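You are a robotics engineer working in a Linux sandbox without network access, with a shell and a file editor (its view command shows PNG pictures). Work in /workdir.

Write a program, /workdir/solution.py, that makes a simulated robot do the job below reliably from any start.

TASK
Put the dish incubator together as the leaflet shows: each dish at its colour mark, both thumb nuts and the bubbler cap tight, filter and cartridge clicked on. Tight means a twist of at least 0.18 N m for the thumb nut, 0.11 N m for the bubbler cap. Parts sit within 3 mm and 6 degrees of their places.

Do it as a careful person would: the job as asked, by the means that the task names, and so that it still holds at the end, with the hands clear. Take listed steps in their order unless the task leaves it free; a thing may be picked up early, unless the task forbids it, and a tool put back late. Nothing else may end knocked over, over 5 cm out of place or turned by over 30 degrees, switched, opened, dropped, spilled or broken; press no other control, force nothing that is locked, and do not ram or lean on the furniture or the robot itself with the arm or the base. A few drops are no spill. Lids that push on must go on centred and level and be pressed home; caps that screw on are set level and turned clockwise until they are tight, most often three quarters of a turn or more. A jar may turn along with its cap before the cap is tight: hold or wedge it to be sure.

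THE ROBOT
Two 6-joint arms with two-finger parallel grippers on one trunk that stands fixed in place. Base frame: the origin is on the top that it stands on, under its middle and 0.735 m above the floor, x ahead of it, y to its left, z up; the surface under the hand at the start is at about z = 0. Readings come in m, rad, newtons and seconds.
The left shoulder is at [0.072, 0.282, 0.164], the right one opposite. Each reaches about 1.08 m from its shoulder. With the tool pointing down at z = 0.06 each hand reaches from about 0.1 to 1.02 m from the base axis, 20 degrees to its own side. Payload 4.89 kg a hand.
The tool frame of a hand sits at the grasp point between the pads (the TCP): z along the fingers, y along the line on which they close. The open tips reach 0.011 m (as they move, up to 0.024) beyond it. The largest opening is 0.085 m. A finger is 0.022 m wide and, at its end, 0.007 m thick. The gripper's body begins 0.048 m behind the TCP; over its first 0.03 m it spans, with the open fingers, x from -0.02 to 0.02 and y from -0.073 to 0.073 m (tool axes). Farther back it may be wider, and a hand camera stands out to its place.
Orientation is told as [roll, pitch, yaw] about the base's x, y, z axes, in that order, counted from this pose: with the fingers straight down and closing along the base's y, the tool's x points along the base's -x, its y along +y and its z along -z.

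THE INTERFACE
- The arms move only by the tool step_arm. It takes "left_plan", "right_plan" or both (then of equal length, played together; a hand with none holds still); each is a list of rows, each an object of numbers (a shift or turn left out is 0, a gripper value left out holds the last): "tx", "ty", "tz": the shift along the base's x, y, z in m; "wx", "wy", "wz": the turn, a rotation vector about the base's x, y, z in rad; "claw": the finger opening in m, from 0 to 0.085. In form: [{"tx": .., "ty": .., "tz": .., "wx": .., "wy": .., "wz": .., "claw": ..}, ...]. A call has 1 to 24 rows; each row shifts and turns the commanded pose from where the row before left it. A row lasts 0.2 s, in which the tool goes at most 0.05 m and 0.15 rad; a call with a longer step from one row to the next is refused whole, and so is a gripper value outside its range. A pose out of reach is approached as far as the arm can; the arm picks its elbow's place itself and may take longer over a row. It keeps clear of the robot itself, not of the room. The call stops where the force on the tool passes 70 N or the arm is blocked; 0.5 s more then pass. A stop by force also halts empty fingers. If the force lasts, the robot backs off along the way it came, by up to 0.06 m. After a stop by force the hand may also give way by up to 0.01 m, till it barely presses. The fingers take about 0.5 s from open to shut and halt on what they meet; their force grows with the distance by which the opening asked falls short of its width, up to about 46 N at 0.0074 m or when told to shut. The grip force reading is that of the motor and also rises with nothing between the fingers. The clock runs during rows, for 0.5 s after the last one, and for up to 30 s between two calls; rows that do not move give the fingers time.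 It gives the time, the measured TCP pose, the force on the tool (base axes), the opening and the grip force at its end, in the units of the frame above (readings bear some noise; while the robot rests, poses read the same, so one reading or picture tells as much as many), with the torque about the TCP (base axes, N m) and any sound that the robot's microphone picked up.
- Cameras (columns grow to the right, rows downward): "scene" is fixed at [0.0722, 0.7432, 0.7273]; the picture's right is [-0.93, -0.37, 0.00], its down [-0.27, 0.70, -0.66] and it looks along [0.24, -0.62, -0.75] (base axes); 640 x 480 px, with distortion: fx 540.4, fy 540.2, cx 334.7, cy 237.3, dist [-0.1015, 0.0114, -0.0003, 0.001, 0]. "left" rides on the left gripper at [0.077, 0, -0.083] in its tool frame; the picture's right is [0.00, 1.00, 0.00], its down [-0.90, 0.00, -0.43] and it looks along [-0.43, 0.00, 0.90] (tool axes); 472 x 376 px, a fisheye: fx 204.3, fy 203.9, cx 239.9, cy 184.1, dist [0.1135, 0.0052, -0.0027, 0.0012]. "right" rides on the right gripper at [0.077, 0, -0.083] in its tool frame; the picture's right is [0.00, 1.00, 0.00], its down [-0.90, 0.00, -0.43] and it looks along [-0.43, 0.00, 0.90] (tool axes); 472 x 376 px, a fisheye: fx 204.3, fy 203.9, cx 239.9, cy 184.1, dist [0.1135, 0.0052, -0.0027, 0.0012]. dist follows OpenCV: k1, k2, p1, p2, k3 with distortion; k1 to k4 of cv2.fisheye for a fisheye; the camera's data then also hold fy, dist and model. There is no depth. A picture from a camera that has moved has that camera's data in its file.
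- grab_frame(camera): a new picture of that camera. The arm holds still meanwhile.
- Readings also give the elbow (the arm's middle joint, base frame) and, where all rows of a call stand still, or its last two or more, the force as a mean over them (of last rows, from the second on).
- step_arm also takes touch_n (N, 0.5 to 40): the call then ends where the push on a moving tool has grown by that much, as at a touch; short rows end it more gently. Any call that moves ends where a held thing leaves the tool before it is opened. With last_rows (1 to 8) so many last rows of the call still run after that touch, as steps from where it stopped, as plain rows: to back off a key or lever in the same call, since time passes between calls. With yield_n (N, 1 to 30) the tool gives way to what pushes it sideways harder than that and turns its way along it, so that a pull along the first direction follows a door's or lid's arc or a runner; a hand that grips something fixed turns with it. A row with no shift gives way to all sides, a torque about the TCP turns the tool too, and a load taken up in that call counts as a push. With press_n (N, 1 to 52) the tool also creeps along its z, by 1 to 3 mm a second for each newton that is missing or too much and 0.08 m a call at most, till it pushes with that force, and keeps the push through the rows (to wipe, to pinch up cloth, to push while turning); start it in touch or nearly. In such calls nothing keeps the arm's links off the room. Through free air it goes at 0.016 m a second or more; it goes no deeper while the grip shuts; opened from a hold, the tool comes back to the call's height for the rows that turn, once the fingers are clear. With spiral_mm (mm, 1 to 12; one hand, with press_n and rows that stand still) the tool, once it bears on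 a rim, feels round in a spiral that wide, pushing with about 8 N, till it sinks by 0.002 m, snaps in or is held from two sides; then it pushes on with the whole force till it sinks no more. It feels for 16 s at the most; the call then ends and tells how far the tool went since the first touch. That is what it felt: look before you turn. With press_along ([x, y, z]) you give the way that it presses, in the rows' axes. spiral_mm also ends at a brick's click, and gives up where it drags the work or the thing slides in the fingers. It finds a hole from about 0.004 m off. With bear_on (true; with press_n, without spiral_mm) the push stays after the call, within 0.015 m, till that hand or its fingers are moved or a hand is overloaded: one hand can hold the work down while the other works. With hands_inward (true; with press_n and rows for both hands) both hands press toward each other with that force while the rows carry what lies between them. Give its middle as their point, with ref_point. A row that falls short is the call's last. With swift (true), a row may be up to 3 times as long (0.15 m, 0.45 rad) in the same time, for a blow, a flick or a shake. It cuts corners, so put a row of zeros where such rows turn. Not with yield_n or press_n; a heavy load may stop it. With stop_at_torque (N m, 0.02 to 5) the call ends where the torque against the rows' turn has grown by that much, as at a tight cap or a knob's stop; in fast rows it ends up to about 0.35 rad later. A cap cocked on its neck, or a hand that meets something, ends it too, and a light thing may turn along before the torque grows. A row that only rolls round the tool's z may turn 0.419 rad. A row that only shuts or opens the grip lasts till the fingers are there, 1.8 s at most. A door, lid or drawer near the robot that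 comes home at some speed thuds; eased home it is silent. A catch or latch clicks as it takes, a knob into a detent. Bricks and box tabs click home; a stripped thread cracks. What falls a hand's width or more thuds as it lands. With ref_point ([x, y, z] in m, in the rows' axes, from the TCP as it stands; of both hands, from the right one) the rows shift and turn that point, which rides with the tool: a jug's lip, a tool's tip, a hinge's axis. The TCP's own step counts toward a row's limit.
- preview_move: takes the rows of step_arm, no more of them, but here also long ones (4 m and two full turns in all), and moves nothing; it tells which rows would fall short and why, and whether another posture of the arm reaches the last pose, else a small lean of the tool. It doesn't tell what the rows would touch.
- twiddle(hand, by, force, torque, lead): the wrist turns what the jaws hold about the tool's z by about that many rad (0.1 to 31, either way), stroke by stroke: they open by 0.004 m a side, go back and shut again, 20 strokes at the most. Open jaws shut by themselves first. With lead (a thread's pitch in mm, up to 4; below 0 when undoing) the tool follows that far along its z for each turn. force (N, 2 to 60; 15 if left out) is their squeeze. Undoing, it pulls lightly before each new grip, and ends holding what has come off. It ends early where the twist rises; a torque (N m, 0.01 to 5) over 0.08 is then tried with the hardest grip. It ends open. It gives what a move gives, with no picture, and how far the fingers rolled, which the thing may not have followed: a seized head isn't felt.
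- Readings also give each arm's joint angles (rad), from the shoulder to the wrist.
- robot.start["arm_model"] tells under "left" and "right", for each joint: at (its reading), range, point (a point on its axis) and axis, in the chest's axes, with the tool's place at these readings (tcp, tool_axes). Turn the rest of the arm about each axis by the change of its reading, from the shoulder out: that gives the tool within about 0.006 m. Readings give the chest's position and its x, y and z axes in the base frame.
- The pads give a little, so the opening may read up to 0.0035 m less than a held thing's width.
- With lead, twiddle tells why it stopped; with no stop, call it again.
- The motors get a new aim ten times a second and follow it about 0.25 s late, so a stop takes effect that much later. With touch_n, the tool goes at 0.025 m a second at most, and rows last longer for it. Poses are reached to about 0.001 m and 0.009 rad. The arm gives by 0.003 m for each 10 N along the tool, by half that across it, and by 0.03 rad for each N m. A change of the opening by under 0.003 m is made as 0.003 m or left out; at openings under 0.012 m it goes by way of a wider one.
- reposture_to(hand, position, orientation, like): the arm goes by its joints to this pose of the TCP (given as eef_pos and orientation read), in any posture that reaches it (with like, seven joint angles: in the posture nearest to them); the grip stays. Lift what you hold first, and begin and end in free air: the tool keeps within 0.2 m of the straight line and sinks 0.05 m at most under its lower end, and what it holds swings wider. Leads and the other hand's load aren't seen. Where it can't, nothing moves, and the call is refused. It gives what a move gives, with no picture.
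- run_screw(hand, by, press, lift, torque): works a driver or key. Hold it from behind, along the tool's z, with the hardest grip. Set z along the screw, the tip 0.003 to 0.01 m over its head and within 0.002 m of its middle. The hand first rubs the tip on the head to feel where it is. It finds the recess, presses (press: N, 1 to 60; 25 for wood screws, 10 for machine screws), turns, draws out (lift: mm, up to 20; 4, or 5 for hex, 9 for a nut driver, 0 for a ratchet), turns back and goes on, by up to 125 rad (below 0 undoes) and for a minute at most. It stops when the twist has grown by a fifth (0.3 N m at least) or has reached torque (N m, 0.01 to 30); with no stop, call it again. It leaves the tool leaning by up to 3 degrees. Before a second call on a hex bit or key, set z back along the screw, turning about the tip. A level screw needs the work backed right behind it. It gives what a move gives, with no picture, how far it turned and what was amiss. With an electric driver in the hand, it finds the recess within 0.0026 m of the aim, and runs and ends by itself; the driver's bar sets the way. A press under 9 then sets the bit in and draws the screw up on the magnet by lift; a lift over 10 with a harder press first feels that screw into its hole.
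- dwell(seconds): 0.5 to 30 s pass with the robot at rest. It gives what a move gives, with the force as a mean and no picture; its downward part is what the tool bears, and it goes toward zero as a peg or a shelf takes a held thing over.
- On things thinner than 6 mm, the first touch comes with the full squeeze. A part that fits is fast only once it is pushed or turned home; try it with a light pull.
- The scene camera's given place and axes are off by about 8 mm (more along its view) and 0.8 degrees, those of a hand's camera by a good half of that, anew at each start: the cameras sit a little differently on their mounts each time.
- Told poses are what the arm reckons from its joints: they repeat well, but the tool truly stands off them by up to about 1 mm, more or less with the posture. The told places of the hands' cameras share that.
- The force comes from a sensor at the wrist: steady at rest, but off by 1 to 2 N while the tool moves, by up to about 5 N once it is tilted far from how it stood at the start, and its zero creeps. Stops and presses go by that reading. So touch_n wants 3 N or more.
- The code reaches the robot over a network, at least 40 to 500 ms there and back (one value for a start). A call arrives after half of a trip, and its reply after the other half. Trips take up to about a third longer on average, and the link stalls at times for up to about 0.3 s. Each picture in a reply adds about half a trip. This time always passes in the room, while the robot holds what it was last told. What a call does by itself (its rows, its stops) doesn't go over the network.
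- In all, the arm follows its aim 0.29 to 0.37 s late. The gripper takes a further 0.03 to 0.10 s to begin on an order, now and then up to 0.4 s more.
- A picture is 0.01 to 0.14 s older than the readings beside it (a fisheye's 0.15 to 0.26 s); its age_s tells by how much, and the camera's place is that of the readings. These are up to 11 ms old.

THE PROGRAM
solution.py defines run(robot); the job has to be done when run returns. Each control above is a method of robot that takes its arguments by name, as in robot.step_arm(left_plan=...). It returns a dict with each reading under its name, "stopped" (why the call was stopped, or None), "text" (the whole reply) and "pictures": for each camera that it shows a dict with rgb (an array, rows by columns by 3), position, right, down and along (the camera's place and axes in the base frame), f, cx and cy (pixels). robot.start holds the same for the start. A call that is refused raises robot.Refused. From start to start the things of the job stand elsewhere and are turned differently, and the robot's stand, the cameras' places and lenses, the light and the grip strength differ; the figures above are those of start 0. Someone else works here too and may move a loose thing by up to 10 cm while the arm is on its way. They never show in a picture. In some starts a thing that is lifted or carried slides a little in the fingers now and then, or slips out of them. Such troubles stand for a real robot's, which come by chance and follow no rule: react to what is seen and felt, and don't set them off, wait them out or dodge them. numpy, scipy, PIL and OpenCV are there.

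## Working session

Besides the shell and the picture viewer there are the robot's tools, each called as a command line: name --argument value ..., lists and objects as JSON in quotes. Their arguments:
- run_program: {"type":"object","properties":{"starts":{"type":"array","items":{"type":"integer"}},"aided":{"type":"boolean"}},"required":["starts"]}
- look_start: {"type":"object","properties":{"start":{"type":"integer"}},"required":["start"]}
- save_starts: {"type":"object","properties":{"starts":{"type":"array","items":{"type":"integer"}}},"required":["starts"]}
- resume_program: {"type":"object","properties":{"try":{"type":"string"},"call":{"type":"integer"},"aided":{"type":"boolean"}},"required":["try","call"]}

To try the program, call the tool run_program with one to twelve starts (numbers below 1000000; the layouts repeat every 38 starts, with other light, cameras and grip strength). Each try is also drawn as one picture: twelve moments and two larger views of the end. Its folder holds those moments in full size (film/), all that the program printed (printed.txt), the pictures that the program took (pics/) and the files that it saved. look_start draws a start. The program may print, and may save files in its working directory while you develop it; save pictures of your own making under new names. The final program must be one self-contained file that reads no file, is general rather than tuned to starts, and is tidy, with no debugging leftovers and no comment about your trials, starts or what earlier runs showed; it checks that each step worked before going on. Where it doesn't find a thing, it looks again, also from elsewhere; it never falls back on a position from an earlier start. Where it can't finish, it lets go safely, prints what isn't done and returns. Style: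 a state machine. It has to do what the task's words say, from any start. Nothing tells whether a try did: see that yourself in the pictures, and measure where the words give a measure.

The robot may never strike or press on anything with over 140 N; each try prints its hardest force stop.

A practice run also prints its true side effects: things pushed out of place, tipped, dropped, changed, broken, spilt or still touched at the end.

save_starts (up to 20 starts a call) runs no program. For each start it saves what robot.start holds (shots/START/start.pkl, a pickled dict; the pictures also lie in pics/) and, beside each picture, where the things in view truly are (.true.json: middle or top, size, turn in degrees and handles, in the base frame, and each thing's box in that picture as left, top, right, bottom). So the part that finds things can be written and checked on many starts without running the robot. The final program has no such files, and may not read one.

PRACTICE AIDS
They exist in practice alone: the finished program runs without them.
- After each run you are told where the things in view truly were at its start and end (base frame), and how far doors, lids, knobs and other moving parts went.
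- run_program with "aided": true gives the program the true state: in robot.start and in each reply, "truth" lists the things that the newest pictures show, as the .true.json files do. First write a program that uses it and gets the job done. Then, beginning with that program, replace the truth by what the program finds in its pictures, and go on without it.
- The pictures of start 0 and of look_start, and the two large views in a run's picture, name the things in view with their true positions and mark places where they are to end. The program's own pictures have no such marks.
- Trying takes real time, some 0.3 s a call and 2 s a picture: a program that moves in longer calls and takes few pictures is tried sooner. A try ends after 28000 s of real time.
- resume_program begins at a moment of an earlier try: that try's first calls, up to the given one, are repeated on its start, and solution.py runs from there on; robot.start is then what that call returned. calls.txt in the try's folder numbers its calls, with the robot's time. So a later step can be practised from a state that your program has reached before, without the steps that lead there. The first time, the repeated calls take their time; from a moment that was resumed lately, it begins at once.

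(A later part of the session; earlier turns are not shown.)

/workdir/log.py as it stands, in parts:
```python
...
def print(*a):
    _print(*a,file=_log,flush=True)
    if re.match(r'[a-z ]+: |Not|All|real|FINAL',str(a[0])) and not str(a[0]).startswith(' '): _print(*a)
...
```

run_program --starts '[254,256,258,259,260,261,263,264,265,266,273,281]' --aided false

```text
start 254: the program ran to its end; ended at 1183 s after 481 calls; force stops 0; side effects: none; picture: runs/055_start254/film.png
truly, at the start (base frame, m): dish plate middle [0.224, 0.242, 0.015], turned -6.0 degrees; dish plate middle [0.275, 0.372, 0.015], turned -178.0 degrees; blue culture dish middle [0.213, -0.226, 0.015], turned -95.0 degrees; red culture dish middle [0.288, -0.183, 0.015], turned -96.0 degrees; green culture dish middle [0.231, -0.29, 0.015], turned -3.0 degrees; yellow culture dish middle [0.223, -0.176, 0.015], turned -96.0 degrees; chamber cover middle [0.47, 0.338, 0.037], turned -108.0 degrees; humidifier bottle middle [0.392, -0.005, 0.042], turned -174.0 degrees; thumb nut middle [0.182, -0.347, 0.015], turned -62.0 degrees; thumb nut middle [0.3, -0.338, 0.015], turned -63.0 degrees; bubbler cap middle [0.387, -0.374, 0.025], turned 143.0 degrees; gas filter middle [0.358, -0.228, 0.024], turned -109.0 degrees; carbon cartridge middle [0.392, -0.289, 0.021], turned -72.0 degrees; incubator leaflet middle [0.616, -0.029, 0.133], turned -96.0 degrees; incubator kit board middle [0.348, 0.001, 0.023], turned -96.0 degrees; incubator base middle [0.277, 0.009, 0.055], turned -96.0 degrees
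truly, at the end (base frame, m): dish plate middle [0.286, 0.103, 0.055], turned -96.0 degrees; dish plate middle [0.278, 0.017, 0.055], turned 84.0 degrees; blue culture dish middle [0.313, 0.101, 0.064], turned -83.0 degrees; red culture dish middle [0.305, 0.015, 0.064], turned -101.0 degrees; green culture dish middle [0.261, 0.106, 0.064], turned 3.0 degrees; yellow culture dish middle [0.252, 0.019, 0.064], turned 156.0 degrees; chamber cover middle [0.282, 0.061, 0.077], turned 83.0 degrees; humidifier bottle middle [0.298, -0.084, 0.082], turned 174.0 degrees; thumb nut middle [0.326, 0.056, 0.093], turned -3.0 degrees; thumb nut middle [0.238, 0.065, 0.093], turned -32.0 degrees; bubbler cap middle [0.298, -0.084, 0.099], turned -167.0 degrees; gas filter middle [0.298, -0.084, 0.137], turned -152.0 degrees; carbon cartridge middle [0.227, -0.084, 0.077], turned -2.0 degrees
cartridge: the right hand did not get where it was sent: stopped in row 5 (right hand): the held thing left the tool; the commanded pose is now the measured one
All done.

start 256: the program ran to its end; ended at 1279 s after 482 calls; force stops 0; side effects: none; picture: runs/055_start256/film.png
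truly, at the start (base frame, m): dish plate middle [0.281, 0.209, 0.015], turned -88.0 degrees; dish plate middle [0.265, 0.348, 0.015], turned -110.0 degrees; blue culture dish middle [0.195, -0.235, 0.015], turned -96.0 degrees; red culture dish middle [0.266, -0.178, 0.015], turned -96.0 degrees; green culture dish middle [0.26, -0.242, 0.015], turned -96.0 degrees; yellow culture dish middle [0.202, -0.171, 0.015], turned -96.0 degrees; chamber cover middle [0.422, 0.248, 0.037], turned -96.0 degrees; humidifier bottle middle [0.365, -0.057, 0.042], turned 112.0 degrees; thumb nut middle [0.2, -0.299, 0.016], turned 179.0 degrees; thumb nut middle [0.236, -0.345, 0.015], turned 101.0 degrees; bubbler cap middle [0.389, -0.336, 0.025], turned -157.0 degrees; gas filter middle [0.319, -0.204, 0.024], turned -105.0 degrees; carbon cartridge middle [0.36, -0.264, 0.021], turned 155.0 degrees; incubator leaflet middle [0.603, 0.047, 0.133], turned -96.0 degrees; incubator kit board middle [0.326, 0.007, 0.023], turned -96.0 degrees
truly, at the end (base frame, m): dish plate middle [0.264, 0.109, 0.055], turned -96.0 degrees; dish plate middle [0.256, 0.025, 0.055], turned -96.0 degrees; blue culture dish middle [0.289, 0.105, 0.064], turned -85.0 degrees; red culture dish middle [0.281, 0.023, 0.064], turned 1.0 degrees; green culture dish middle [0.237, 0.112, 0.064], turned -91.0 degrees; yellow culture dish middle [0.231, 0.027, 0.064], turned 168.0 degrees; chamber cover middle [0.259, 0.067, 0.077], turned 83.0 degrees; humidifier bottle middle [0.275, -0.077, 0.082], turned -6.0 degrees; thumb nut middle [0.304, 0.062, 0.093], turned -52.0 degrees; thumb nut middle [0.216, 0.071, 0.093], turned 139.0 degrees; bubbler cap middle [0.275, -0.077, 0.099], turned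 -166.0 degrees; gas filter middle [0.275, -0.077, 0.137], turned -13.0 degrees; carbon cartridge middle [0.205, -0.078, 0.077], turned 175.0 degrees
All done.

start 258: the program ran to its end; ended at 1442 s after 484 calls; force stops 0; side effects: none; picture: runs/055_start258/film.png
truly, at the start (base frame, m): dish plate middle [0.232, 0.294, 0.015], turned -84.0 degrees; dish plate middle [0.239, 0.389, 0.015], turned -91.0 degrees; blue culture dish middle [0.235, -0.213, 0.015], turned -68.0 degrees; red culture dish middle [0.29, -0.099, 0.015], turned -87.0 degrees; green culture dish middle [0.293, -0.164, 0.015], turned -87.0 degrees; yellow culture dish middle [0.225, -0.103, 0.015], turned -87.0 degrees; chamber cover middle [0.374, 0.347, 0.037], turned -87.0 degrees; humidifier bottle middle [0.368, 0.22, 0.042], turned -56.0 degrees; thumb nut middle [0.241, -0.269, 0.015], turned -146.0 degrees; thumb nut middle [0.308, -0.272, 0.015], turned 15.0 degrees; bubbler cap middle [0.361, -0.246, 0.025], turned 1.0 degrees; gas filter middle [0.36, -0.172, 0.024], turned -160.0 degrees; carbon cartridge middle [0.412, -0.198, 0.021], turned 166.0 degrees; incubator leaflet middle [0.589, 0.067, 0.133], turned -86.0 degrees; incubator kit board middle [0.319, 0.093, 0.023], turned -87.0 degrees
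truly, at the end (base frame, m): dish plate middle [0.246, 0.098, 0.055], turned -87.0 degrees; dish plate middle [0.241, 0.184, 0.055], turned 94.0 degrees; blue culture dish middle [0.268, 0.187, 0.064], turned -39.0 degrees; red culture dish middle [0.272, 0.1, 0.064], turned -84.0 degrees; green culture dish middle [0.215, 0.182, 0.064], turned -84.0 degrees; yellow culture dish middle [0.219, 0.098, 0.064], turned 167.0 degrees; chamber cover middle [0.243, 0.142, 0.077], turned 93.0 degrees; humidifier bottle middle [0.283, 0.002, 0.082], turned -177.0 degrees; thumb nut middle [0.287, 0.144, 0.093], turned -114.0 degrees; thumb nut middle [0.2, 0.138, 0.093], turned -21.0 degrees; bubbler cap middle [0.283, 0.002, 0.099], turned -59.0 degrees; gas filter middle [0.283, 0.002, 0.137], turned -86.0 degrees; carbon cartridge middle [0.213, -0.011, 0.077], turned -150.0 degrees
dish plate: the right hand did not get where it was sent: stopped in row 4 (right hand): the held thing left the tool; the commanded pose is now the measured one
All done.

start 259: the program ran to its end; ended at 1131 s after 437 calls; force stops 0; side effects: none; picture: runs/055_start259/film.png
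truly, at the start (base frame, m): dish plate middle [0.283, 0.313, 0.015], turned 128.0 degrees; dish plate middle [0.495, 0.101, 0.015], turned 174.0 degrees; blue culture dish middle [0.224, -0.222, 0.015], turned -98.0 degrees; red culture dish middle [0.306, -0.158, 0.015], turned 104.0 degrees; green culture dish middle [0.289, -0.23, 0.015], turned -98.0 degrees; yellow culture dish middle [0.21, -0.165, 0.015], turned 86.0 degrees; chamber cover middle [0.498, 0.3, 0.037], turned 82.0 degrees; humidifier bottle middle [0.464, -0.093, 0.042], turned -128.0 degrees; thumb nut middle [0.218, -0.306, 0.015], turned -70.0 degrees; thumb nut middle [0.27, -0.31, 0.015], turned -15.0 degrees; bubbler cap middle [0.401, -0.334, 0.025], turned -146.0 degrees; gas filter middle [0.342, -0.268, 0.024], turned -139.0 degrees; carbon cartridge middle [0.451, -0.286, 0.021], turned -147.0 degrees; incubator leaflet middle [0.629, -0.018, 0.133], turned -98.0 degrees; incubator kit board middle [0.362, 0.017, 0.023], turned -98.0 degrees; incubator base middle [0.29, 0.027, 0.055], turned -98.0 degrees
truly, at the end (base frame, m): dish plate middle [0.303, 0.121, 0.055], turned 83.0 degrees; dish plate middle [0.291, 0.037, 0.055], turned 83.0 degrees; blue culture dish middle [0.328, 0.118, 0.064], turned 32.0 degrees; red culture dish middle [0.317, 0.033, 0.064], turned 63.0 degrees; green culture dish middle [0.277, 0.125, 0.064], turned -91.0 degrees; yellow culture dish middle [0.264, 0.04, 0.064], turned 119.0 degrees; chamber cover middle [0.297, 0.079, 0.077], turned -98.0 degrees; humidifier bottle middle [0.309, -0.066, 0.082], turned -98.0 degrees; thumb nut middle [0.341, 0.073, 0.093], turned -74.0 degrees; thumb nut middle [0.253, 0.085, 0.093], turned 50.0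 degrees; bubbler cap middle [0.309, -0.066, 0.099], turned -15.0 degrees; gas filter middle [0.309, -0.066, 0.137], turned -71.0 degrees; carbon cartridge middle [0.238, -0.064, 0.077], turned 111.0 degrees
All done.

start 260: the program ran to its end; ended at 1387 s after 467 calls; force stops 0; side effects: none; picture: runs/055_start260/film.png
truly, at the start (base frame, m): dish plate middle [0.158, 0.038, 0.013], turned -15.0 degrees; dish plate middle [0.192, 0.165, 0.015], turned -29.0 degrees; blue culture dish middle [0.197, -0.468, 0.015], turned 102.0 degrees; red culture dish middle [0.259, -0.397, 0.015], turned -93.0 degrees; green culture dish middle [0.256, -0.462, 0.015], turned -93.0 degrees; yellow culture dish middle [0.194, -0.394, 0.015], turned -93.0 degrees; chamber cover middle [0.389, 0.038, 0.037], turned -93.0 degrees; humidifier bottle middle [0.095, -0.559, 0.018], turned 156.0 degrees; thumb nut middle [0.188, -0.526, 0.015], turned -93.0 degrees; thumb nut middle [0.305, -0.525, 0.015], turned -25.0 degrees; bubbler cap middle [0.349, -0.585, 0.025], turned 128.0 degrees; gas filter middle [0.324, -0.465, 0.024], turned -93.0 degrees; carbon cartridge middle [0.418, -0.512, 0.021], turned 32.0 degrees; incubator leaflet middle [0.578, -0.245, 0.133], turned -92.0 degrees; incubator kit board middle [0.308, -0.209, 0.023], turned -93.0 degrees; incubator base middle [0.236, -0.205, 0.055], turned -93.0 degrees
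truly, at the end (base frame, m): dish plate middle [0.235, -0.197, 0.055], turned 88.0 degrees; dish plate middle [0.24, -0.111, 0.055], turned 88.0 degrees; blue culture dish middle [0.266, -0.111, 0.064], turned -171.0 degrees; red culture dish middle [0.261, -0.199, 0.064], turned -76.0 degrees; green culture dish middle [0.214, -0.11, 0.064], turned -56.0 degrees; yellow culture dish middle [0.209, -0.195, 0.064], turned -127.0 degrees; chamber cover middle [0.237, -0.153, 0.077], turned -93.0 degrees; humidifier bottle middle [0.262, -0.297, 0.082], turned -3.0 degrees; thumb nut middle [0.193, -0.152, 0.093], turned -70.0 degrees; thumb nut middle [0.281, -0.155, 0.093], turned -45.0 degrees; bubbler cap middle [0.262, -0.297, 0.099], turned -10.0 degrees; gas filter middle [0.262, -0.297, 0.137], turned -47.0 degrees; carbon cartridge middle [0.191, -0.302, 0.077], turned 116.0 degrees
All done.

start 261: the program ran to its end; ended at 1489 s after 509 calls; force stops 0; side effects: none; picture: runs/055_start261/film.png
truly, at the start (base frame, m): dish plate middle [0.216, 0.216, 0.015], turned 86.0 degrees; dish plate middle [0.272, 0.346, 0.015], turned 12.0 degrees; blue culture dish middle [0.282, -0.251, 0.015], turned -84.0 degrees; red culture dish middle [0.34, -0.18, 0.015], turned -84.0 degrees; green culture dish middle [0.349, -0.265, 0.015], turned -128.0 degrees; yellow culture dish middle [0.276, -0.186, 0.015], turned -84.0 degrees; chamber cover middle [0.422, 0.253, 0.037], turned 94.0 degrees; humidifier bottle middle [0.275, -0.37, 0.042], turned 44.0 degrees; thumb nut middle [0.289, -0.317, 0.015], turned -84.0 degrees; thumb nut middle [0.333, -0.33, 0.015], turned -77.0 degrees; bubbler cap middle [0.435, -0.326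, 0.025], turned -59.0 degrees; gas filter middle [0.415, -0.197, 0.024], turned -169.0 degrees; carbon cartridge middle [0.52, -0.182, 0.021], turned -84.0 degrees; incubator leaflet middle [0.629, 0.041, 0.133], turned -84.0 degrees; incubator kit board middle [0.361, 0.014, 0.023], turned -84.0 degrees; incubator base middle [0.29, 0.006, 0.055], turned -84.0 degrees
truly, at the end (base frame, m): dish plate middle [0.279, 0.1, 0.055], turned 96.0 degrees; dish plate middle [0.289, 0.015, 0.055], turned -84.0 degrees; blue culture dish middle [0.305, 0.102, 0.064], turned 56.0 degrees; red culture dish middle [0.314, 0.019, 0.064], turned 3.0 degrees; green culture dish middle [0.254, 0.097, 0.064], turned -155.0 degrees; yellow culture dish middle [0.263, 0.012, 0.064], turned 168.0 degrees; chamber cover middle [0.283, 0.058, 0.077], turned 96.0 degrees; humidifier bottle middle [0.329, -0.08, 0.082], turned 7.0 degrees; thumb nut middle [0.327, 0.062, 0.093], turned 3.0 degrees; thumb nut middle [0.24, 0.053, 0.093], turned -92.0 degrees; bubbler cap middle [0.329, -0.08, 0.099], turned -120.0 degrees; gas filter middle [0.329, -0.08, 0.137], turned 157.0 degrees; carbon cartridge middle [0.26, -0.096, 0.077], turned -5.0 degrees
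dish plate: the right hand did not get where it was sent: stopped in row 8 (right hand): the held thing left the tool; the commanded pose is now the measured one
cartridge: it does not sit right
cartridge: it is no longer where it was seen
cartridge: the left hand did not get all the way down
All done.

start 263: the program ran to its end; ended at 1370 s after 519 calls; force stops 0; side effects: none; picture: runs/055_start263/film.png
truly, at the start (base frame, m): dish plate middle [0.405, 0.068, 0.015], turned 132.0 degrees; dish plate middle [0.22, 0.228, 0.015], turned -144.0 degrees; blue culture dish middle [0.241, -0.29, 0.015], turned -84.0 degrees; red culture dish middle [0.299, -0.219, 0.015], turned -84.0 degrees; green culture dish middle [0.317, -0.324, 0.015], turned -132.0 degrees; yellow culture dish middle [0.234, -0.226, 0.015], turned -84.0 degrees; chamber cover middle [0.366, 0.229, 0.037], turned -84.0 degrees; humidifier bottle middle [0.557, -0.327, 0.018], turned -73.0 degrees; thumb nut middle [0.249, -0.401, 0.015], turned -179.0 degrees; thumb nut middle [0.339, -0.382, 0.015], turned 94.0 degrees; bubbler cap middle [0.411, -0.339, 0.043], turned -84.0 degrees; gas filter middle [0.378, -0.293, 0.024], turned 77.0 degrees; carbon cartridge middle [0.482, -0.239, 0.021], turned -107.0 degrees; incubator leaflet middle [0.589, 0.0, 0.133], turned -84.0 degrees; incubator kit board middle [0.32, -0.026, 0.023], turned -84.0 degrees
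truly, at the end (base frame, m): dish plate middle [0.246, -0.025, 0.055], turned 97.0 degrees; dish plate middle [0.239, 0.061, 0.055], turned 96.0 degrees; blue culture dish middle [0.265, 0.064, 0.064], turned -62.0 degrees; red culture dish middle [0.272, -0.023, 0.064], turned 3.0 degrees; green culture dish middle [0.213, 0.059, 0.064], turned -27.0 degrees; yellow culture dish middle [0.22, -0.028, 0.064], turned 165.0 degrees; chamber cover middle [0.243, 0.017, 0.077], turned -84.0 degrees; humidifier bottle middle [0.287, -0.119, 0.082], turned 6.0 degrees; thumb nut middle [0.286, 0.023, 0.093], turned 153.0 degrees; thumb nut middle [0.199, 0.013, 0.093], turned 127.0 degrees; bubbler cap middle [0.287, -0.119, 0.099], turned -41.0 degrees; gas filter middle [0.287, -0.119, 0.137], turned -176.0 degrees; carbon cartridge middle [0.218, -0.135, 0.077], turned 108.0 degrees
green dish: the fingers did not close on it
All done.

start 264: the program ran to its end; ended at 1213 s after 422 calls; force stops 0; side effects: none; picture: runs/055_start264/film.png
truly, at the start (base frame, m): dish plate middle [0.199, 0.219, 0.015], turned 89.0 degrees; dish plate middle [0.24, 0.34, 0.015], turned 177.0 degrees; blue culture dish middle [0.258, -0.231, 0.015], turned -85.0 degrees; red culture dish middle [0.317, -0.16, 0.015], turned -85.0 degrees; green culture dish middle [0.322, -0.225, 0.015], turned -85.0 degrees; yellow culture dish middle [0.252, -0.166, 0.015], turned -85.0 degrees; chamber cover middle [0.388, 0.288, 0.037], turned -85.0 degrees; humidifier bottle middle [0.435, -0.047, 0.042], turned -84.0 degrees; thumb nut middle [0.252, -0.286, 0.015], turned 33.0 degrees; thumb nut middle [0.319, -0.311, 0.015], turned -137.0 degrees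; bubbler cap middle [0.386, -0.331, 0.025], turned 112.0 degrees; gas filter middle [0.39, -0.219, 0.024], turned -85.0 degrees; carbon cartridge middle [0.508, -0.238, 0.021], turned -98.0 degrees; incubator leaflet middle [0.609, 0.056, 0.133], turned -85.0 degrees
truly, at the end (base frame, m): dish plate middle [0.259, 0.121, 0.055], turned -84.0 degrees; dish plate middle [0.268, 0.036, 0.055], turned 95.0 degrees; blue culture dish middle [0.284, 0.124, 0.064], turned -39.0 degrees; red culture dish middle [0.293, 0.038, 0.064], turned -84.0 degrees; green culture dish middle [0.233, 0.119, 0.064], turned -53.0 degrees; yellow culture dish middle [0.242, 0.034, 0.064], turned 169.0 degrees; chamber cover middle [0.264, 0.078, 0.077], turned -85.0 degrees; humidifier bottle middle [0.306, -0.06, 0.082], turned -87.0 degrees; thumb nut middle [0.307, 0.082, 0.093], turned 37.0 degrees; thumb nut middle [0.22, 0.074, 0.093], turned 166.0 degrees; bubbler cap middle [0.306, -0.06, 0.099], turned -80.0 degrees; gas filter middle [0.306, -0.06, 0.137], turned -46.0 degrees; carbon cartridge middle [0.237, -0.075, 0.077], turned -174.0 degrees
All done.

start 265: the program ran to its end; ended at 1186 s after 477 calls; force stops 0; side effects: none; picture: runs/055_start265/film.png
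truly, at the start (base frame, m): dish plate middle [0.314, 0.256, 0.015], turned -93.0 degrees; dish plate middle [0.317, 0.417, 0.015], turned -97.0 degrees; blue culture dish middle [0.233, -0.198, 0.015], turned -96.0 degrees; red culture dish middle [0.305, -0.14, 0.015], turned -96.0 degrees; green culture dish middle [0.298, -0.205, 0.015], turned -96.0 degrees; yellow culture dish middle [0.241, -0.133, 0.015], turned -96.0 degrees; chamber cover middle [0.504, 0.337, 0.037], turned -12.0 degrees; humidifier bottle middle [0.463, -0.136, 0.042], turned -66.0 degrees; thumb nut middle [0.226, -0.264, 0.015], turned -96.0 degrees; thumb nut middle [0.345, -0.3, 0.015], turned -64.0 degrees; bubbler cap middle [0.429, -0.32, 0.025], turned 37.0 degrees; gas filter middle [0.391, -0.246, 0.024], turned 39.0 degrees; carbon cartridge middle [0.485, -0.221, 0.021], turned -163.0 degrees; incubator leaflet middle [0.634, 0.014, 0.133], turned -96.0 degrees; incubator kit board middle [0.366, 0.044, 0.023], turned -96.0 degrees
truly, at the end (base frame, m): dish plate middle [0.304, 0.147, 0.055], turned -96.0 degrees; dish plate middle [0.295, 0.061, 0.055], turned -96.0 degrees; blue culture dish middle [0.329, 0.144, 0.064], turned -89.0 degrees; red culture dish middle [0.321, 0.058, 0.064], turned -170.0 degrees; green culture dish middle [0.279, 0.15, 0.064], turned -87.0 degrees; yellow culture dish middle [0.268, 0.063, 0.064], turned -141.0 degrees; chamber cover middle [0.3, 0.104, 0.077], turned -96.0 degrees; humidifier bottle middle [0.315, -0.041, 0.082], turned -6.0 degrees; thumb nut middle [0.256, 0.109, 0.093], turned -71.0 degrees; thumb nut middle [0.344, 0.099, 0.093], turned -68.0 degrees; bubbler cap middle [0.315, -0.041, 0.099], turned 57.0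 degrees; gas filter middle [0.315, -0.041, 0.137], turned 1.0 degrees; carbon cartridge middle [0.244, -0.041, 0.077], turned 114.0 degrees
yellow dish: the fingers did not close on it
thumb nut: the left hand did not get where it was sent: stopped in row 5 (left hand): the held thing left the tool; the commanded pose is now the measured one
All done.

start 266: the program ran to its end; ended at 1320 s after 443 calls; force stops 0; side effects: none; picture: runs/055_start266/film.png
truly, at the start (base frame, m): dish plate middle [0.219, 0.294, 0.015], turned 157.0 degrees; dish plate middle [0.256, 0.41, 0.015], turned 101.0 degrees; blue culture dish middle [0.263, -0.174, 0.015], turned -86.0 degrees; red culture dish middle [0.323, -0.105, 0.015], turned -86.0 degrees; green culture dish middle [0.327, -0.169, 0.015], turned -86.0 degrees; yellow culture dish middle [0.258, -0.109, 0.015], turned -86.0 degrees; chamber cover middle [0.4, 0.342, 0.037], turned -86.0 degrees; humidifier bottle middle [0.405, 0.18, 0.042], turned 88.0 degrees; thumb nut middle [0.268, -0.241, 0.015], turned -86.0 degrees; thumb nut middle [0.313, -0.256, 0.015], turned 166.0 degrees; bubbler cap middle [0.454, -0.237, 0.025], turned 28.0 degrees; gas filter middle [0.382, -0.18, 0.024], turned -95.0 degrees; carbon cartridge middle [0.514, -0.15, 0.021], turned 64.0 degrees; incubator leaflet middle [0.618, 0.108, 0.133], turned -86.0 degrees; incubator kit board middle [0.349, 0.088, 0.023], turned -86.0 degrees; incubator base middle [0.277, 0.083, 0.055], turned -86.0 degrees
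truly, at the end (base frame, m): dish plate middle [0.269, 0.177, 0.055], turned 95.0 degrees; dish plate middle [0.277, 0.091, 0.055], turned -86.0 degrees; blue culture dish middle [0.296, 0.179, 0.064], turned -43.0 degrees; red culture dish middle [0.303, 0.093, 0.064], turned 19.0 degrees; green culture dish middle [0.243, 0.175, 0.064], turned -77.0 degrees; yellow culture dish middle [0.25, 0.089, 0.064], turned 168.0 degrees; chamber cover middle [0.273, 0.134, 0.077], turned 94.0 degrees; humidifier bottle middle [0.314, -0.006, 0.082], turned 4.0 degrees; thumb nut middle [0.316, 0.138, 0.093], turned -70.0 degrees; thumb nut middle [0.229, 0.131, 0.093], turned 149.0 degrees; bubbler cap middle [0.314, -0.006, 0.099], turned -33.0 degrees; gas filter middle [0.314, -0.006, 0.137], turned -96.0 degrees; carbon cartridge middle [0.244, -0.018, 0.077], turned -139.0 degrees
All done.

start 273: the program ran to its end; ended at 1307 s after 474 calls; force stops 0; side effects: none; picture: runs/055_start273/film.png
truly, at the start (base frame, m): dish plate middle [0.462, 0.157, 0.015], turned -29.0 degrees; dish plate middle [0.299, 0.461, 0.015], turned 68.0 degrees; blue culture dish middle [0.17, -0.153, 0.015], turned -103.0 degrees; red culture dish middle [0.248, -0.104, 0.015], turned -103.0 degrees; green culture dish middle [0.233, -0.167, 0.015], turned -103.0 degrees; yellow culture dish middle [0.184, -0.09, 0.015], turned -103.0 degrees; chamber cover middle [0.521, 0.361, 0.037], turned 126.0 degrees; humidifier bottle middle [0.286, -0.328, 0.038], turned 149.0 degrees; thumb nut middle [0.178, -0.298, 0.013], turned 171.0 degrees; thumb nut middle [0.261, -0.24, 0.015], turned -80.0 degrees; bubbler cap middle [0.391, -0.253, 0.025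], turned 147.0 degrees; gas filter middle [0.3, -0.182, 0.024], turned -103.0 degrees; carbon cartridge middle [0.352, -0.177, 0.021], turned -121.0 degrees; incubator leaflet middle [0.591, 0.013, 0.133], turned -103.0 degrees; incubator kit board middle [0.328, 0.073, 0.023], turned -103.0 degrees; incubator base middle [0.258, 0.088, 0.055], turned -103.0 degrees
truly, at the end (base frame, m): dish plate middle [0.279, 0.181, 0.055], turned -103.0 degrees; dish plate middle [0.259, 0.097, 0.055], turned 78.0 degrees; blue culture dish middle [0.304, 0.176, 0.064], turned -81.0 degrees; red culture dish middle [0.284, 0.091, 0.064], turned -134.0 degrees; green culture dish middle [0.254, 0.186, 0.064], turned -26.0 degrees; yellow culture dish middle [0.233, 0.102, 0.064], turned -56.0 degrees; chamber cover middle [0.268, 0.139, 0.077], turned 77.0 degrees; humidifier bottle middle [0.268, -0.007, 0.082], turned 167.0 degrees; thumb nut middle [0.226, 0.149, 0.093], turned 40.0 degrees; thumb nut middle [0.312, 0.13, 0.093], turned -81.0 degrees; bubbler cap middle [0.268, -0.007, 0.099], turned 100.0 degrees; gas filter middle [0.268, -0.007, 0.137], turned -161.0 degrees; carbon cartridge middle [0.198, 0.001, 0.077], turned 108.0 degrees
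All done.

start 281: the program ran to its end; ended at 1258 s after 471 calls; force stops 0; side effects: none; picture: runs/055_start281/film.png
truly, at the start (base frame, m): dish plate middle [0.422, 0.148, 0.015], turned 66.0 degrees; dish plate middle [0.263, 0.387, 0.015], turned 178.0 degrees; blue culture dish middle [0.166, -0.184, 0.015], turned -131.0 degrees; red culture dish middle [0.254, -0.138, 0.015], turned -99.0 degrees; green culture dish middle [0.244, -0.202, 0.015], turned -99.0 degrees; yellow culture dish middle [0.189, -0.128, 0.015], turned -99.0 degrees; chamber cover middle [0.441, 0.377, 0.037], turned 76.0 degrees; thumb nut middle [0.197, -0.312, 0.015], turned 158.0 degrees; thumb nut middle [0.233, -0.268, 0.015], turned -99.0 degrees; bubbler cap middle [0.362, -0.256, 0.025], turned -53.0 degrees; gas filter middle [0.305, -0.187, 0.024], turned -15.0 degrees; carbon cartridge middle [0.35, -0.206, 0.021], turned 148.0 degrees; incubator leaflet middle [0.589, 0.002, 0.133], turned -99.0 degrees; incubator kit board middle [0.322, 0.044, 0.023], turned -99.0 degrees
truly, at the end (base frame, m): dish plate middle [0.251, 0.063, 0.055], turned 81.0 degrees; dish plate middle [0.265, 0.148, 0.055], turned 81.0 degrees; blue culture dish middle [0.291, 0.143, 0.064], turned -96.0 degrees; red culture dish middle [0.277, 0.059, 0.064], turned -67.0 degrees; green culture dish middle [0.239, 0.152, 0.064], turned 54.0 degrees; yellow culture dish middle [0.225, 0.067, 0.064], turned -60.0 degrees; chamber cover middle [0.259, 0.106, 0.077], turned -99.0 degrees; humidifier bottle middle [0.268, -0.039, 0.082], turned -99.0 degrees; thumb nut middle [0.215, 0.113, 0.093], turned 175.0 degrees; thumb nut middle [0.302, 0.1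, 0.093], turned -60.0 degrees; bubbler cap middle [0.268, -0.039, 0.099], turned 94.0 degrees; gas filter middle [0.268, -0.039, 0.137], turned 67.0 degrees; carbon cartridge middle [0.196, -0.035, 0.077], turned -87.0 degrees
All done.
```

```bash
cd /workdir && cat > /tmp/chk2.py <<'EOF'
import numpy as np
D={
254:((.277,.009,-96),[(.286,.103,-96),(.278,.017,84)],(.313,.101),(.305,.015),(.261,.106),(.252,.019),(.282,.061,83),(.298,-.084,174),[(.326,.056),(.238,.065)],(.227,-.084)),
256:((None,None,-96),[(.264,.109,-96),(.256,.025,-96)],(.289,.105),(.281,.023),(.237,.112),(.231,.027),(.259,.067,83),(.275,-.077,-6),[(.304,.062),(.216,.071)],(.205,-.078)),
258:((None,None,-87),[(.241,.184,94),(.246,.098,-87)],(.268,.187),(.272,.1),(.215,.182),(.219,.098),(.243,.142,93),(.283,.002,-177),[(.287,.144),(.2,.138)],(.213,-.011)),
259:((.29,.027,-98),[(.303,.121,83),(.291,.037,83)],(.328,.118),(.317,.033),(.277,.125),(.264,.04),(.297,.079,-98),(.309,-.066,-98),[(.341,.073),(.253,.085)],(.238,-.064)),
260:((.236,-.205,-93),[(.24,-.111,88),(.235,-.197,88)],(.266,-.111),(.261,-.199),(.214,-.11),(.209,-.195),(.237,-.153,-93),(.262,-.297,-3),[(.281,-.155),(.193,-.152)],(.191,-.302)),
261:((.29,.006,-84),[(.279,.1,96),(.289,.015,-84)],(.305,.102),(.314,.019),(.254,.097),(.263,.012),(.283,.058,96),(.329,-.08,7),[(.327,.062),(.24,.053)],(.26,-.096)),
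263:((None,None,-84),[(.239,.061,96),(.246,-.025,97)],(.265,.064),(.272,-.023),(.213,.059),(.22,-.028),(.243,.017,-84),(.287,-.119,6),[(.286,.023),(.199,.013)],(.218,-.135)),
264:((None,None,-85),[(.259,.121,-84),(.268,.036,95)],(.284,.124),(.293,.038),(.233,.119),(.242,.034),(.264,.078,-85),(.306,-.06,-87),[(.307,.082),(.22,.074)],(.237,-.075)),
265:((None,None,-96),[(.304,.147,-96),(.295,.061,-96)],(.329,.144),(.321,.058),(.279,.15),(.268,.063),(.3,.104,-96),(.315,-.041,-6),[(.344,.099),(.256,.109)],(.244,-.041)),
266:((.277,.083,-86),[(.269,.177,95),(.277,.091,-86)],(.296,.179),(.303,.093),(.243,.175),(.25,.089),(.273,.134,94),(.314,-.006,4),[(.316,.138),(.229,.131)],(.244,-.018)),
273:((.258,.088,-103),[(.279,.181,-103),(.259,.097,78)],(.304,.176),(.284,.091),(.254,.186),(.233,.102),(.268,.139,77),(.268,-.007,167),[(.312,.13),(.226,.149)],(.198,.001)),
281:((.251,.055,-99),[(.265,.148,81),(.251,.063,81)],(.291,.143),(.277,.059),(.239,.152),(.225,.067),(.259,.106,-99),(.268,-.039,-99),[(.302,.1),(.215,.113)],(.196,-.035)),
}
M=np.array([(0,95),(0,9),(26,95),(26,9),(-26,95),(-26,9),(0,52),(30,-90),(44,52),(-44,52),(-40,-98)],float)
for s,(b,pl,bl,r,g,y,c,bo,n,ca) in D.items():
    P=np.array([pl[0][:2],pl[1][:2],bl,r,g,y,c[:2],bo[:2],n[0],n[1],ca]); k=b[0] is not None
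    a=np.radians(b[2]+90); R=np.array([[np.cos(a),-np.sin(a)],[np.sin(a),np.cos(a)]])
    e=(P-(b[:2] if k else 0))@R*1000-M
    if not k: e-=e[8:].mean(0)
    print(s,'max dev mm',np.linalg.norm(e,axis=1).max().round(1),'max turn',max(abs((t-b[2]+45)%90-45) for t in (pl[0][2],pl[1][2],c[2],bo[2])))
EOF
python3 /tmp/chk2.py; grep -n -E "^(PLATE_PLACES|STUD_PLACES|SOCKET_PLACE|NIPPLE_PLACE|WELL_OFFSET|COVER_PLACE)|_PLACE.* = " solution.py; cmp solution.py runs/055_start281/solution.py && echo same
python3 - <<'EOF'
from PIL import Image, ImageDraw
import glob,os
S=[254,256,258,259,260,261,263,264,265,266,273,281]
W=Image.new('RGB',(4*480,3*360))
for i,s in enumerate(S):
    f=sorted(glob.glob(f'runs/055_start{s}/film/*.png'))[-1]
    im=Image.open(f).convert('RGB').resize((480,360)); ImageDraw.Draw(im).text((5,5),str(s),fill=(255,255,0))
    W.paste(im,((i%4)*480,(i//4)*360))
W.save('view/final055.png')
fs=sorted(glob.glob('runs/055_start261/pics/*.png'),key=lambda f:int(os.path.basename(f).split('_')[0]))[-16:]
W=Image.new('RGB',(4*400,4*319))
for i,f in enumerate(fs):
    im=Image.open(f).convert('RGB').resize((400,319)); ImageDraw.Draw(im).text((5,5),os.path.basename(f),fill=(255,255,0))
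    W.paste(im,((i%4)*400,(i//4)*319))
W.save('view/a.png')
EOF
```

```text
254 max dev mm 1.7 max turn 1
256 max dev mm 2.3 max turn 1
258 max dev mm 2.0 max turn 1
259 max dev mm 1.8 max turn 1
260 max dev mm 2.2 max turn 1
261 max dev mm 1.6 max turn 1
263 max dev mm 1.3 max turn 1
264 max dev mm 2.0 max turn 2
265 max dev mm 1.7 max turn 0
266 max dev mm 1.7 max turn 1
273 max dev mm 1.8 max turn 1
281 max dev mm 2.0 max turn 0
350:PLATE_PLACES = [(0, 93), (0, 7)]
351:MARK_PLACES = [(69, 93), (69, 7), (-69, 93), (-69, 7)]
352:STUD_PLACES = [(44, 50), (-44, 50)]
353:SOCKET_PLACE, NIPPLE_PLACE, HOLDER_PLACE = (30, -92), (-40, -100), (132, -322)
354:WELL_OFFSET, WELL_FLOOR = 26, 9
same
```

View /workdir/view/final055.png

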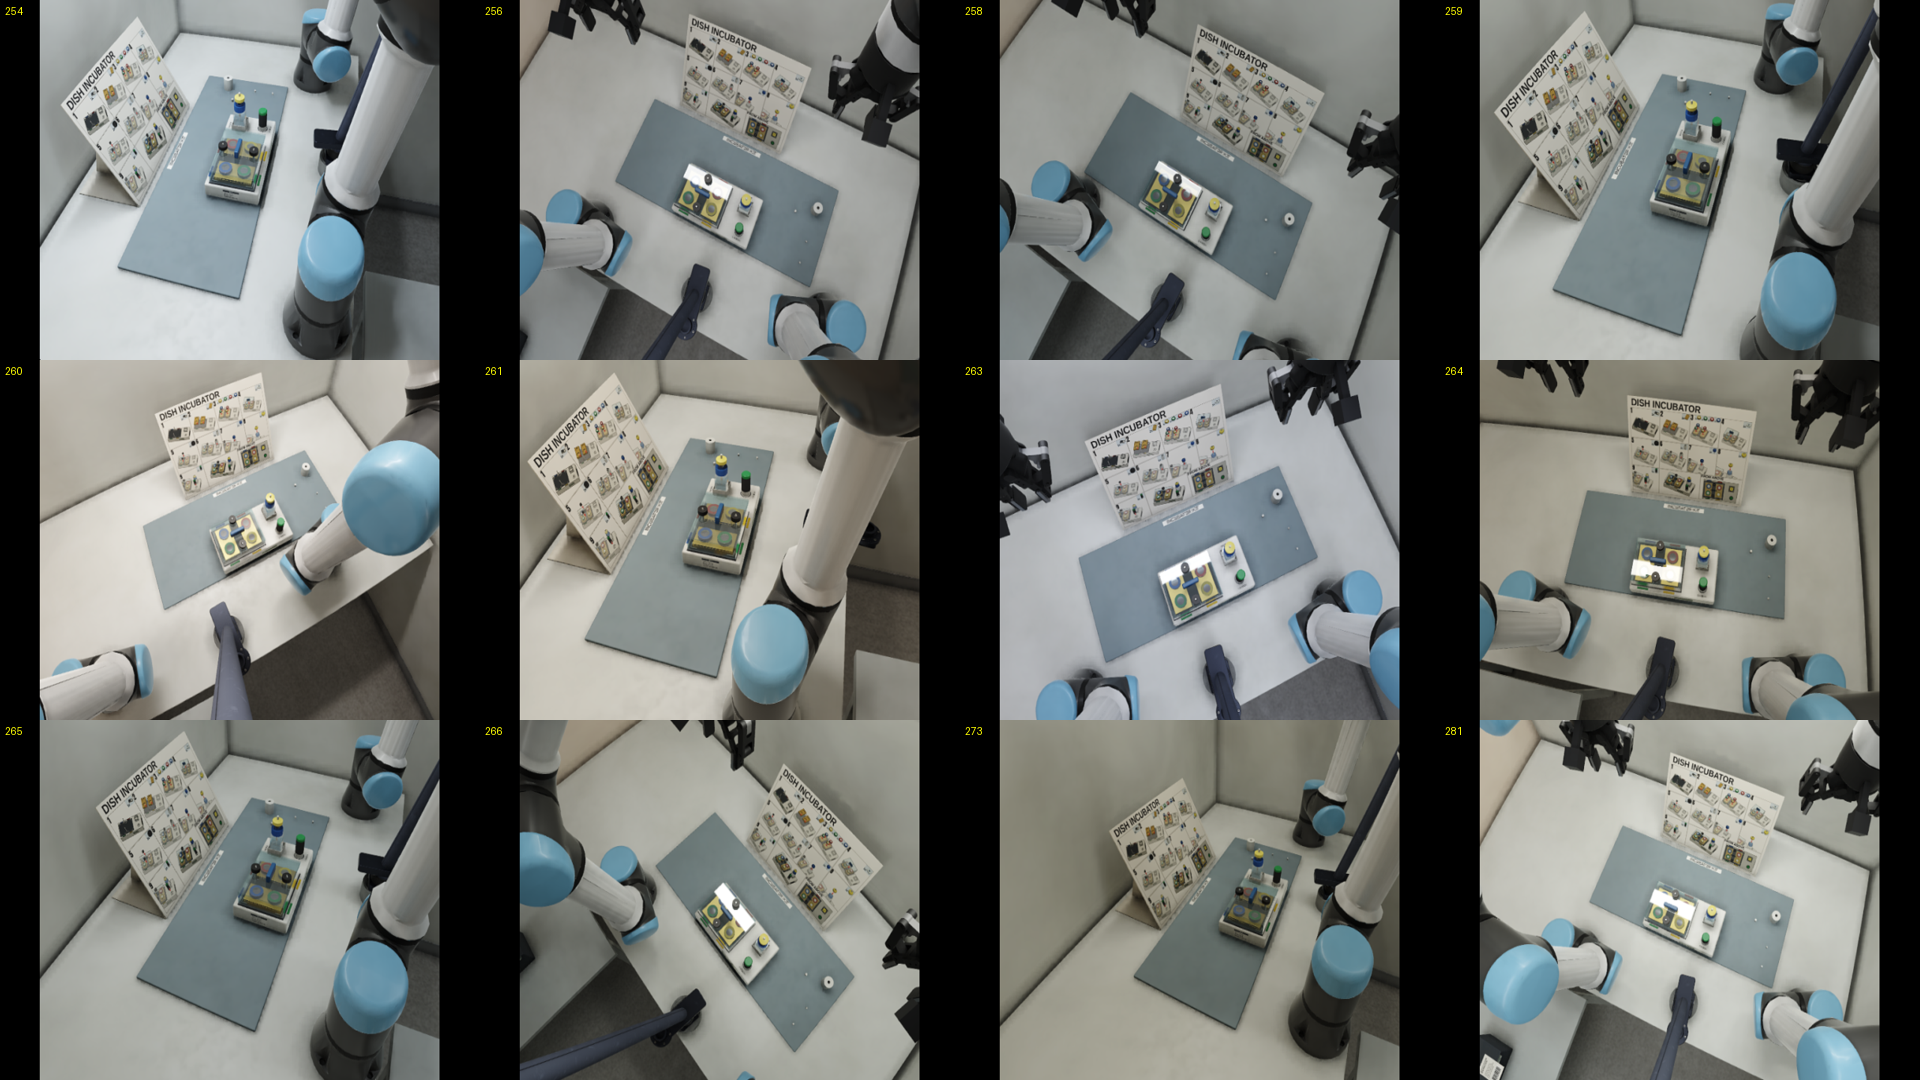

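View /workdir/view/a.png

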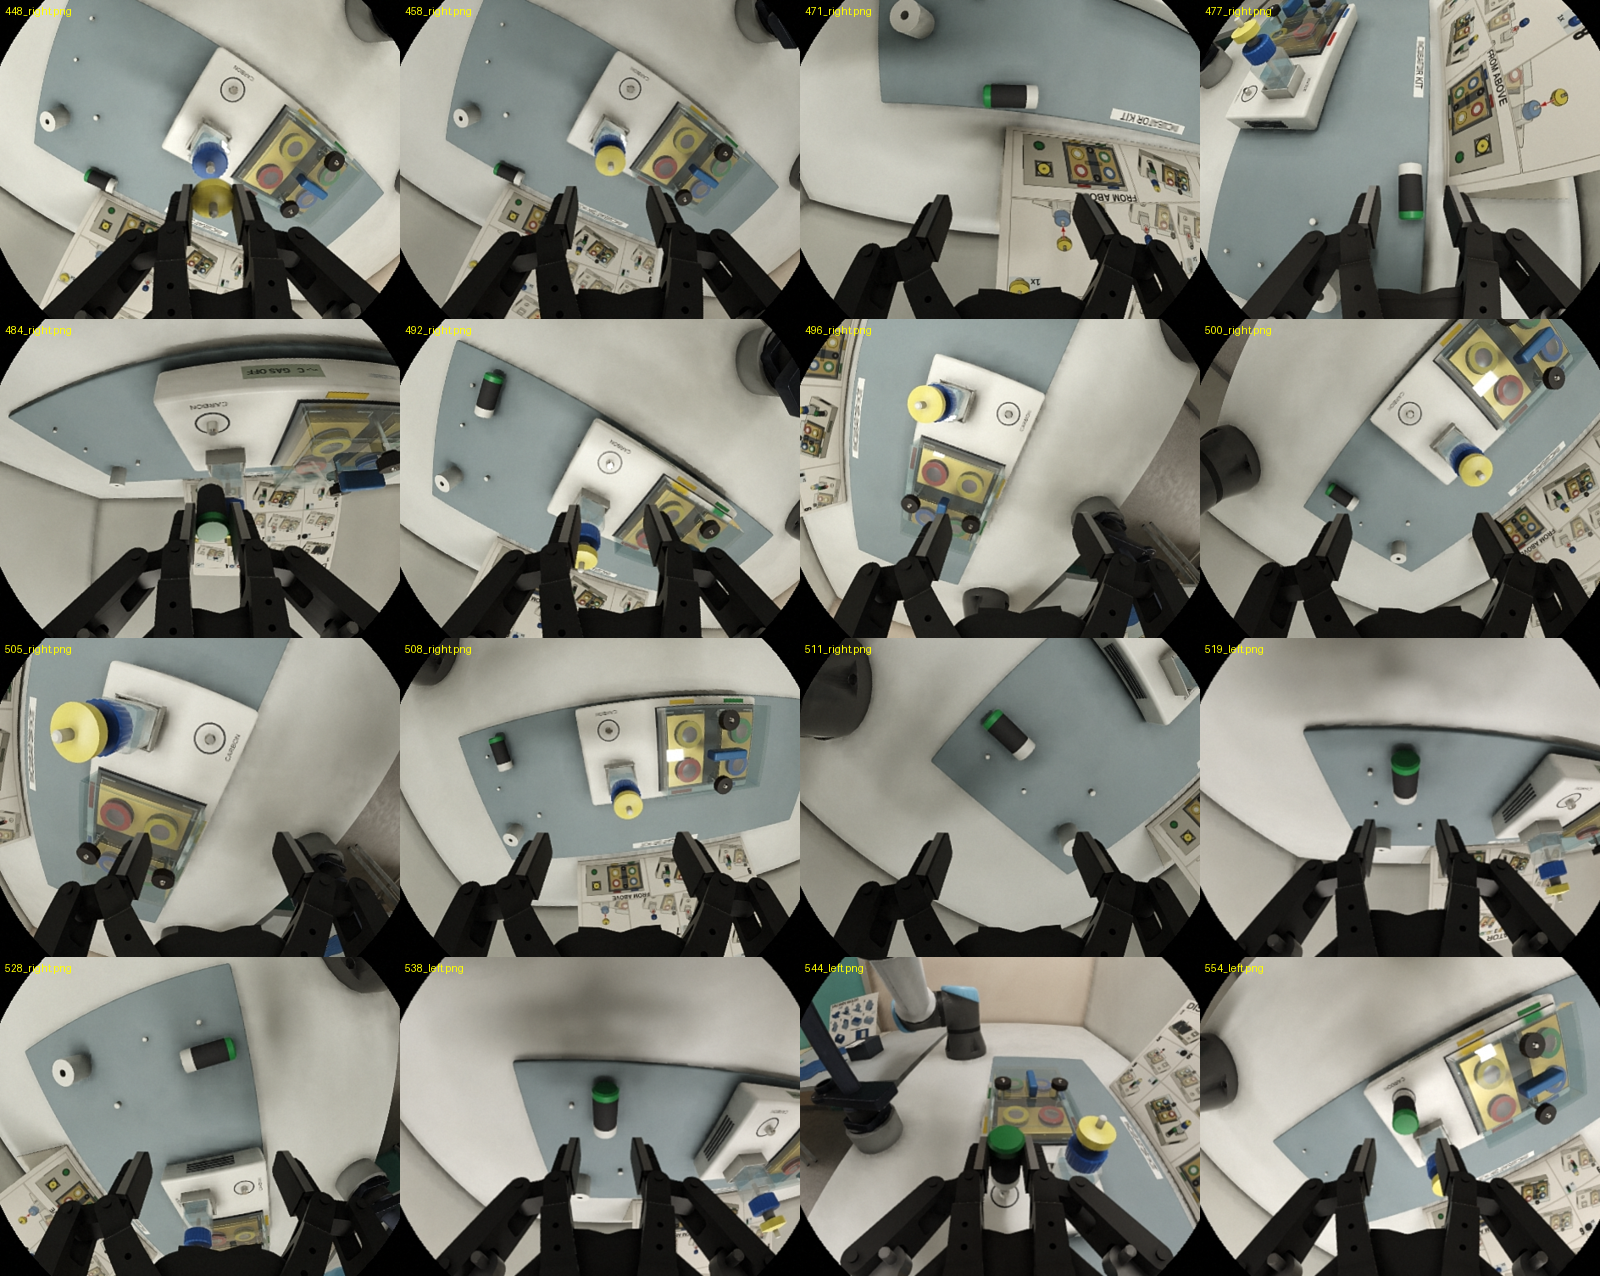

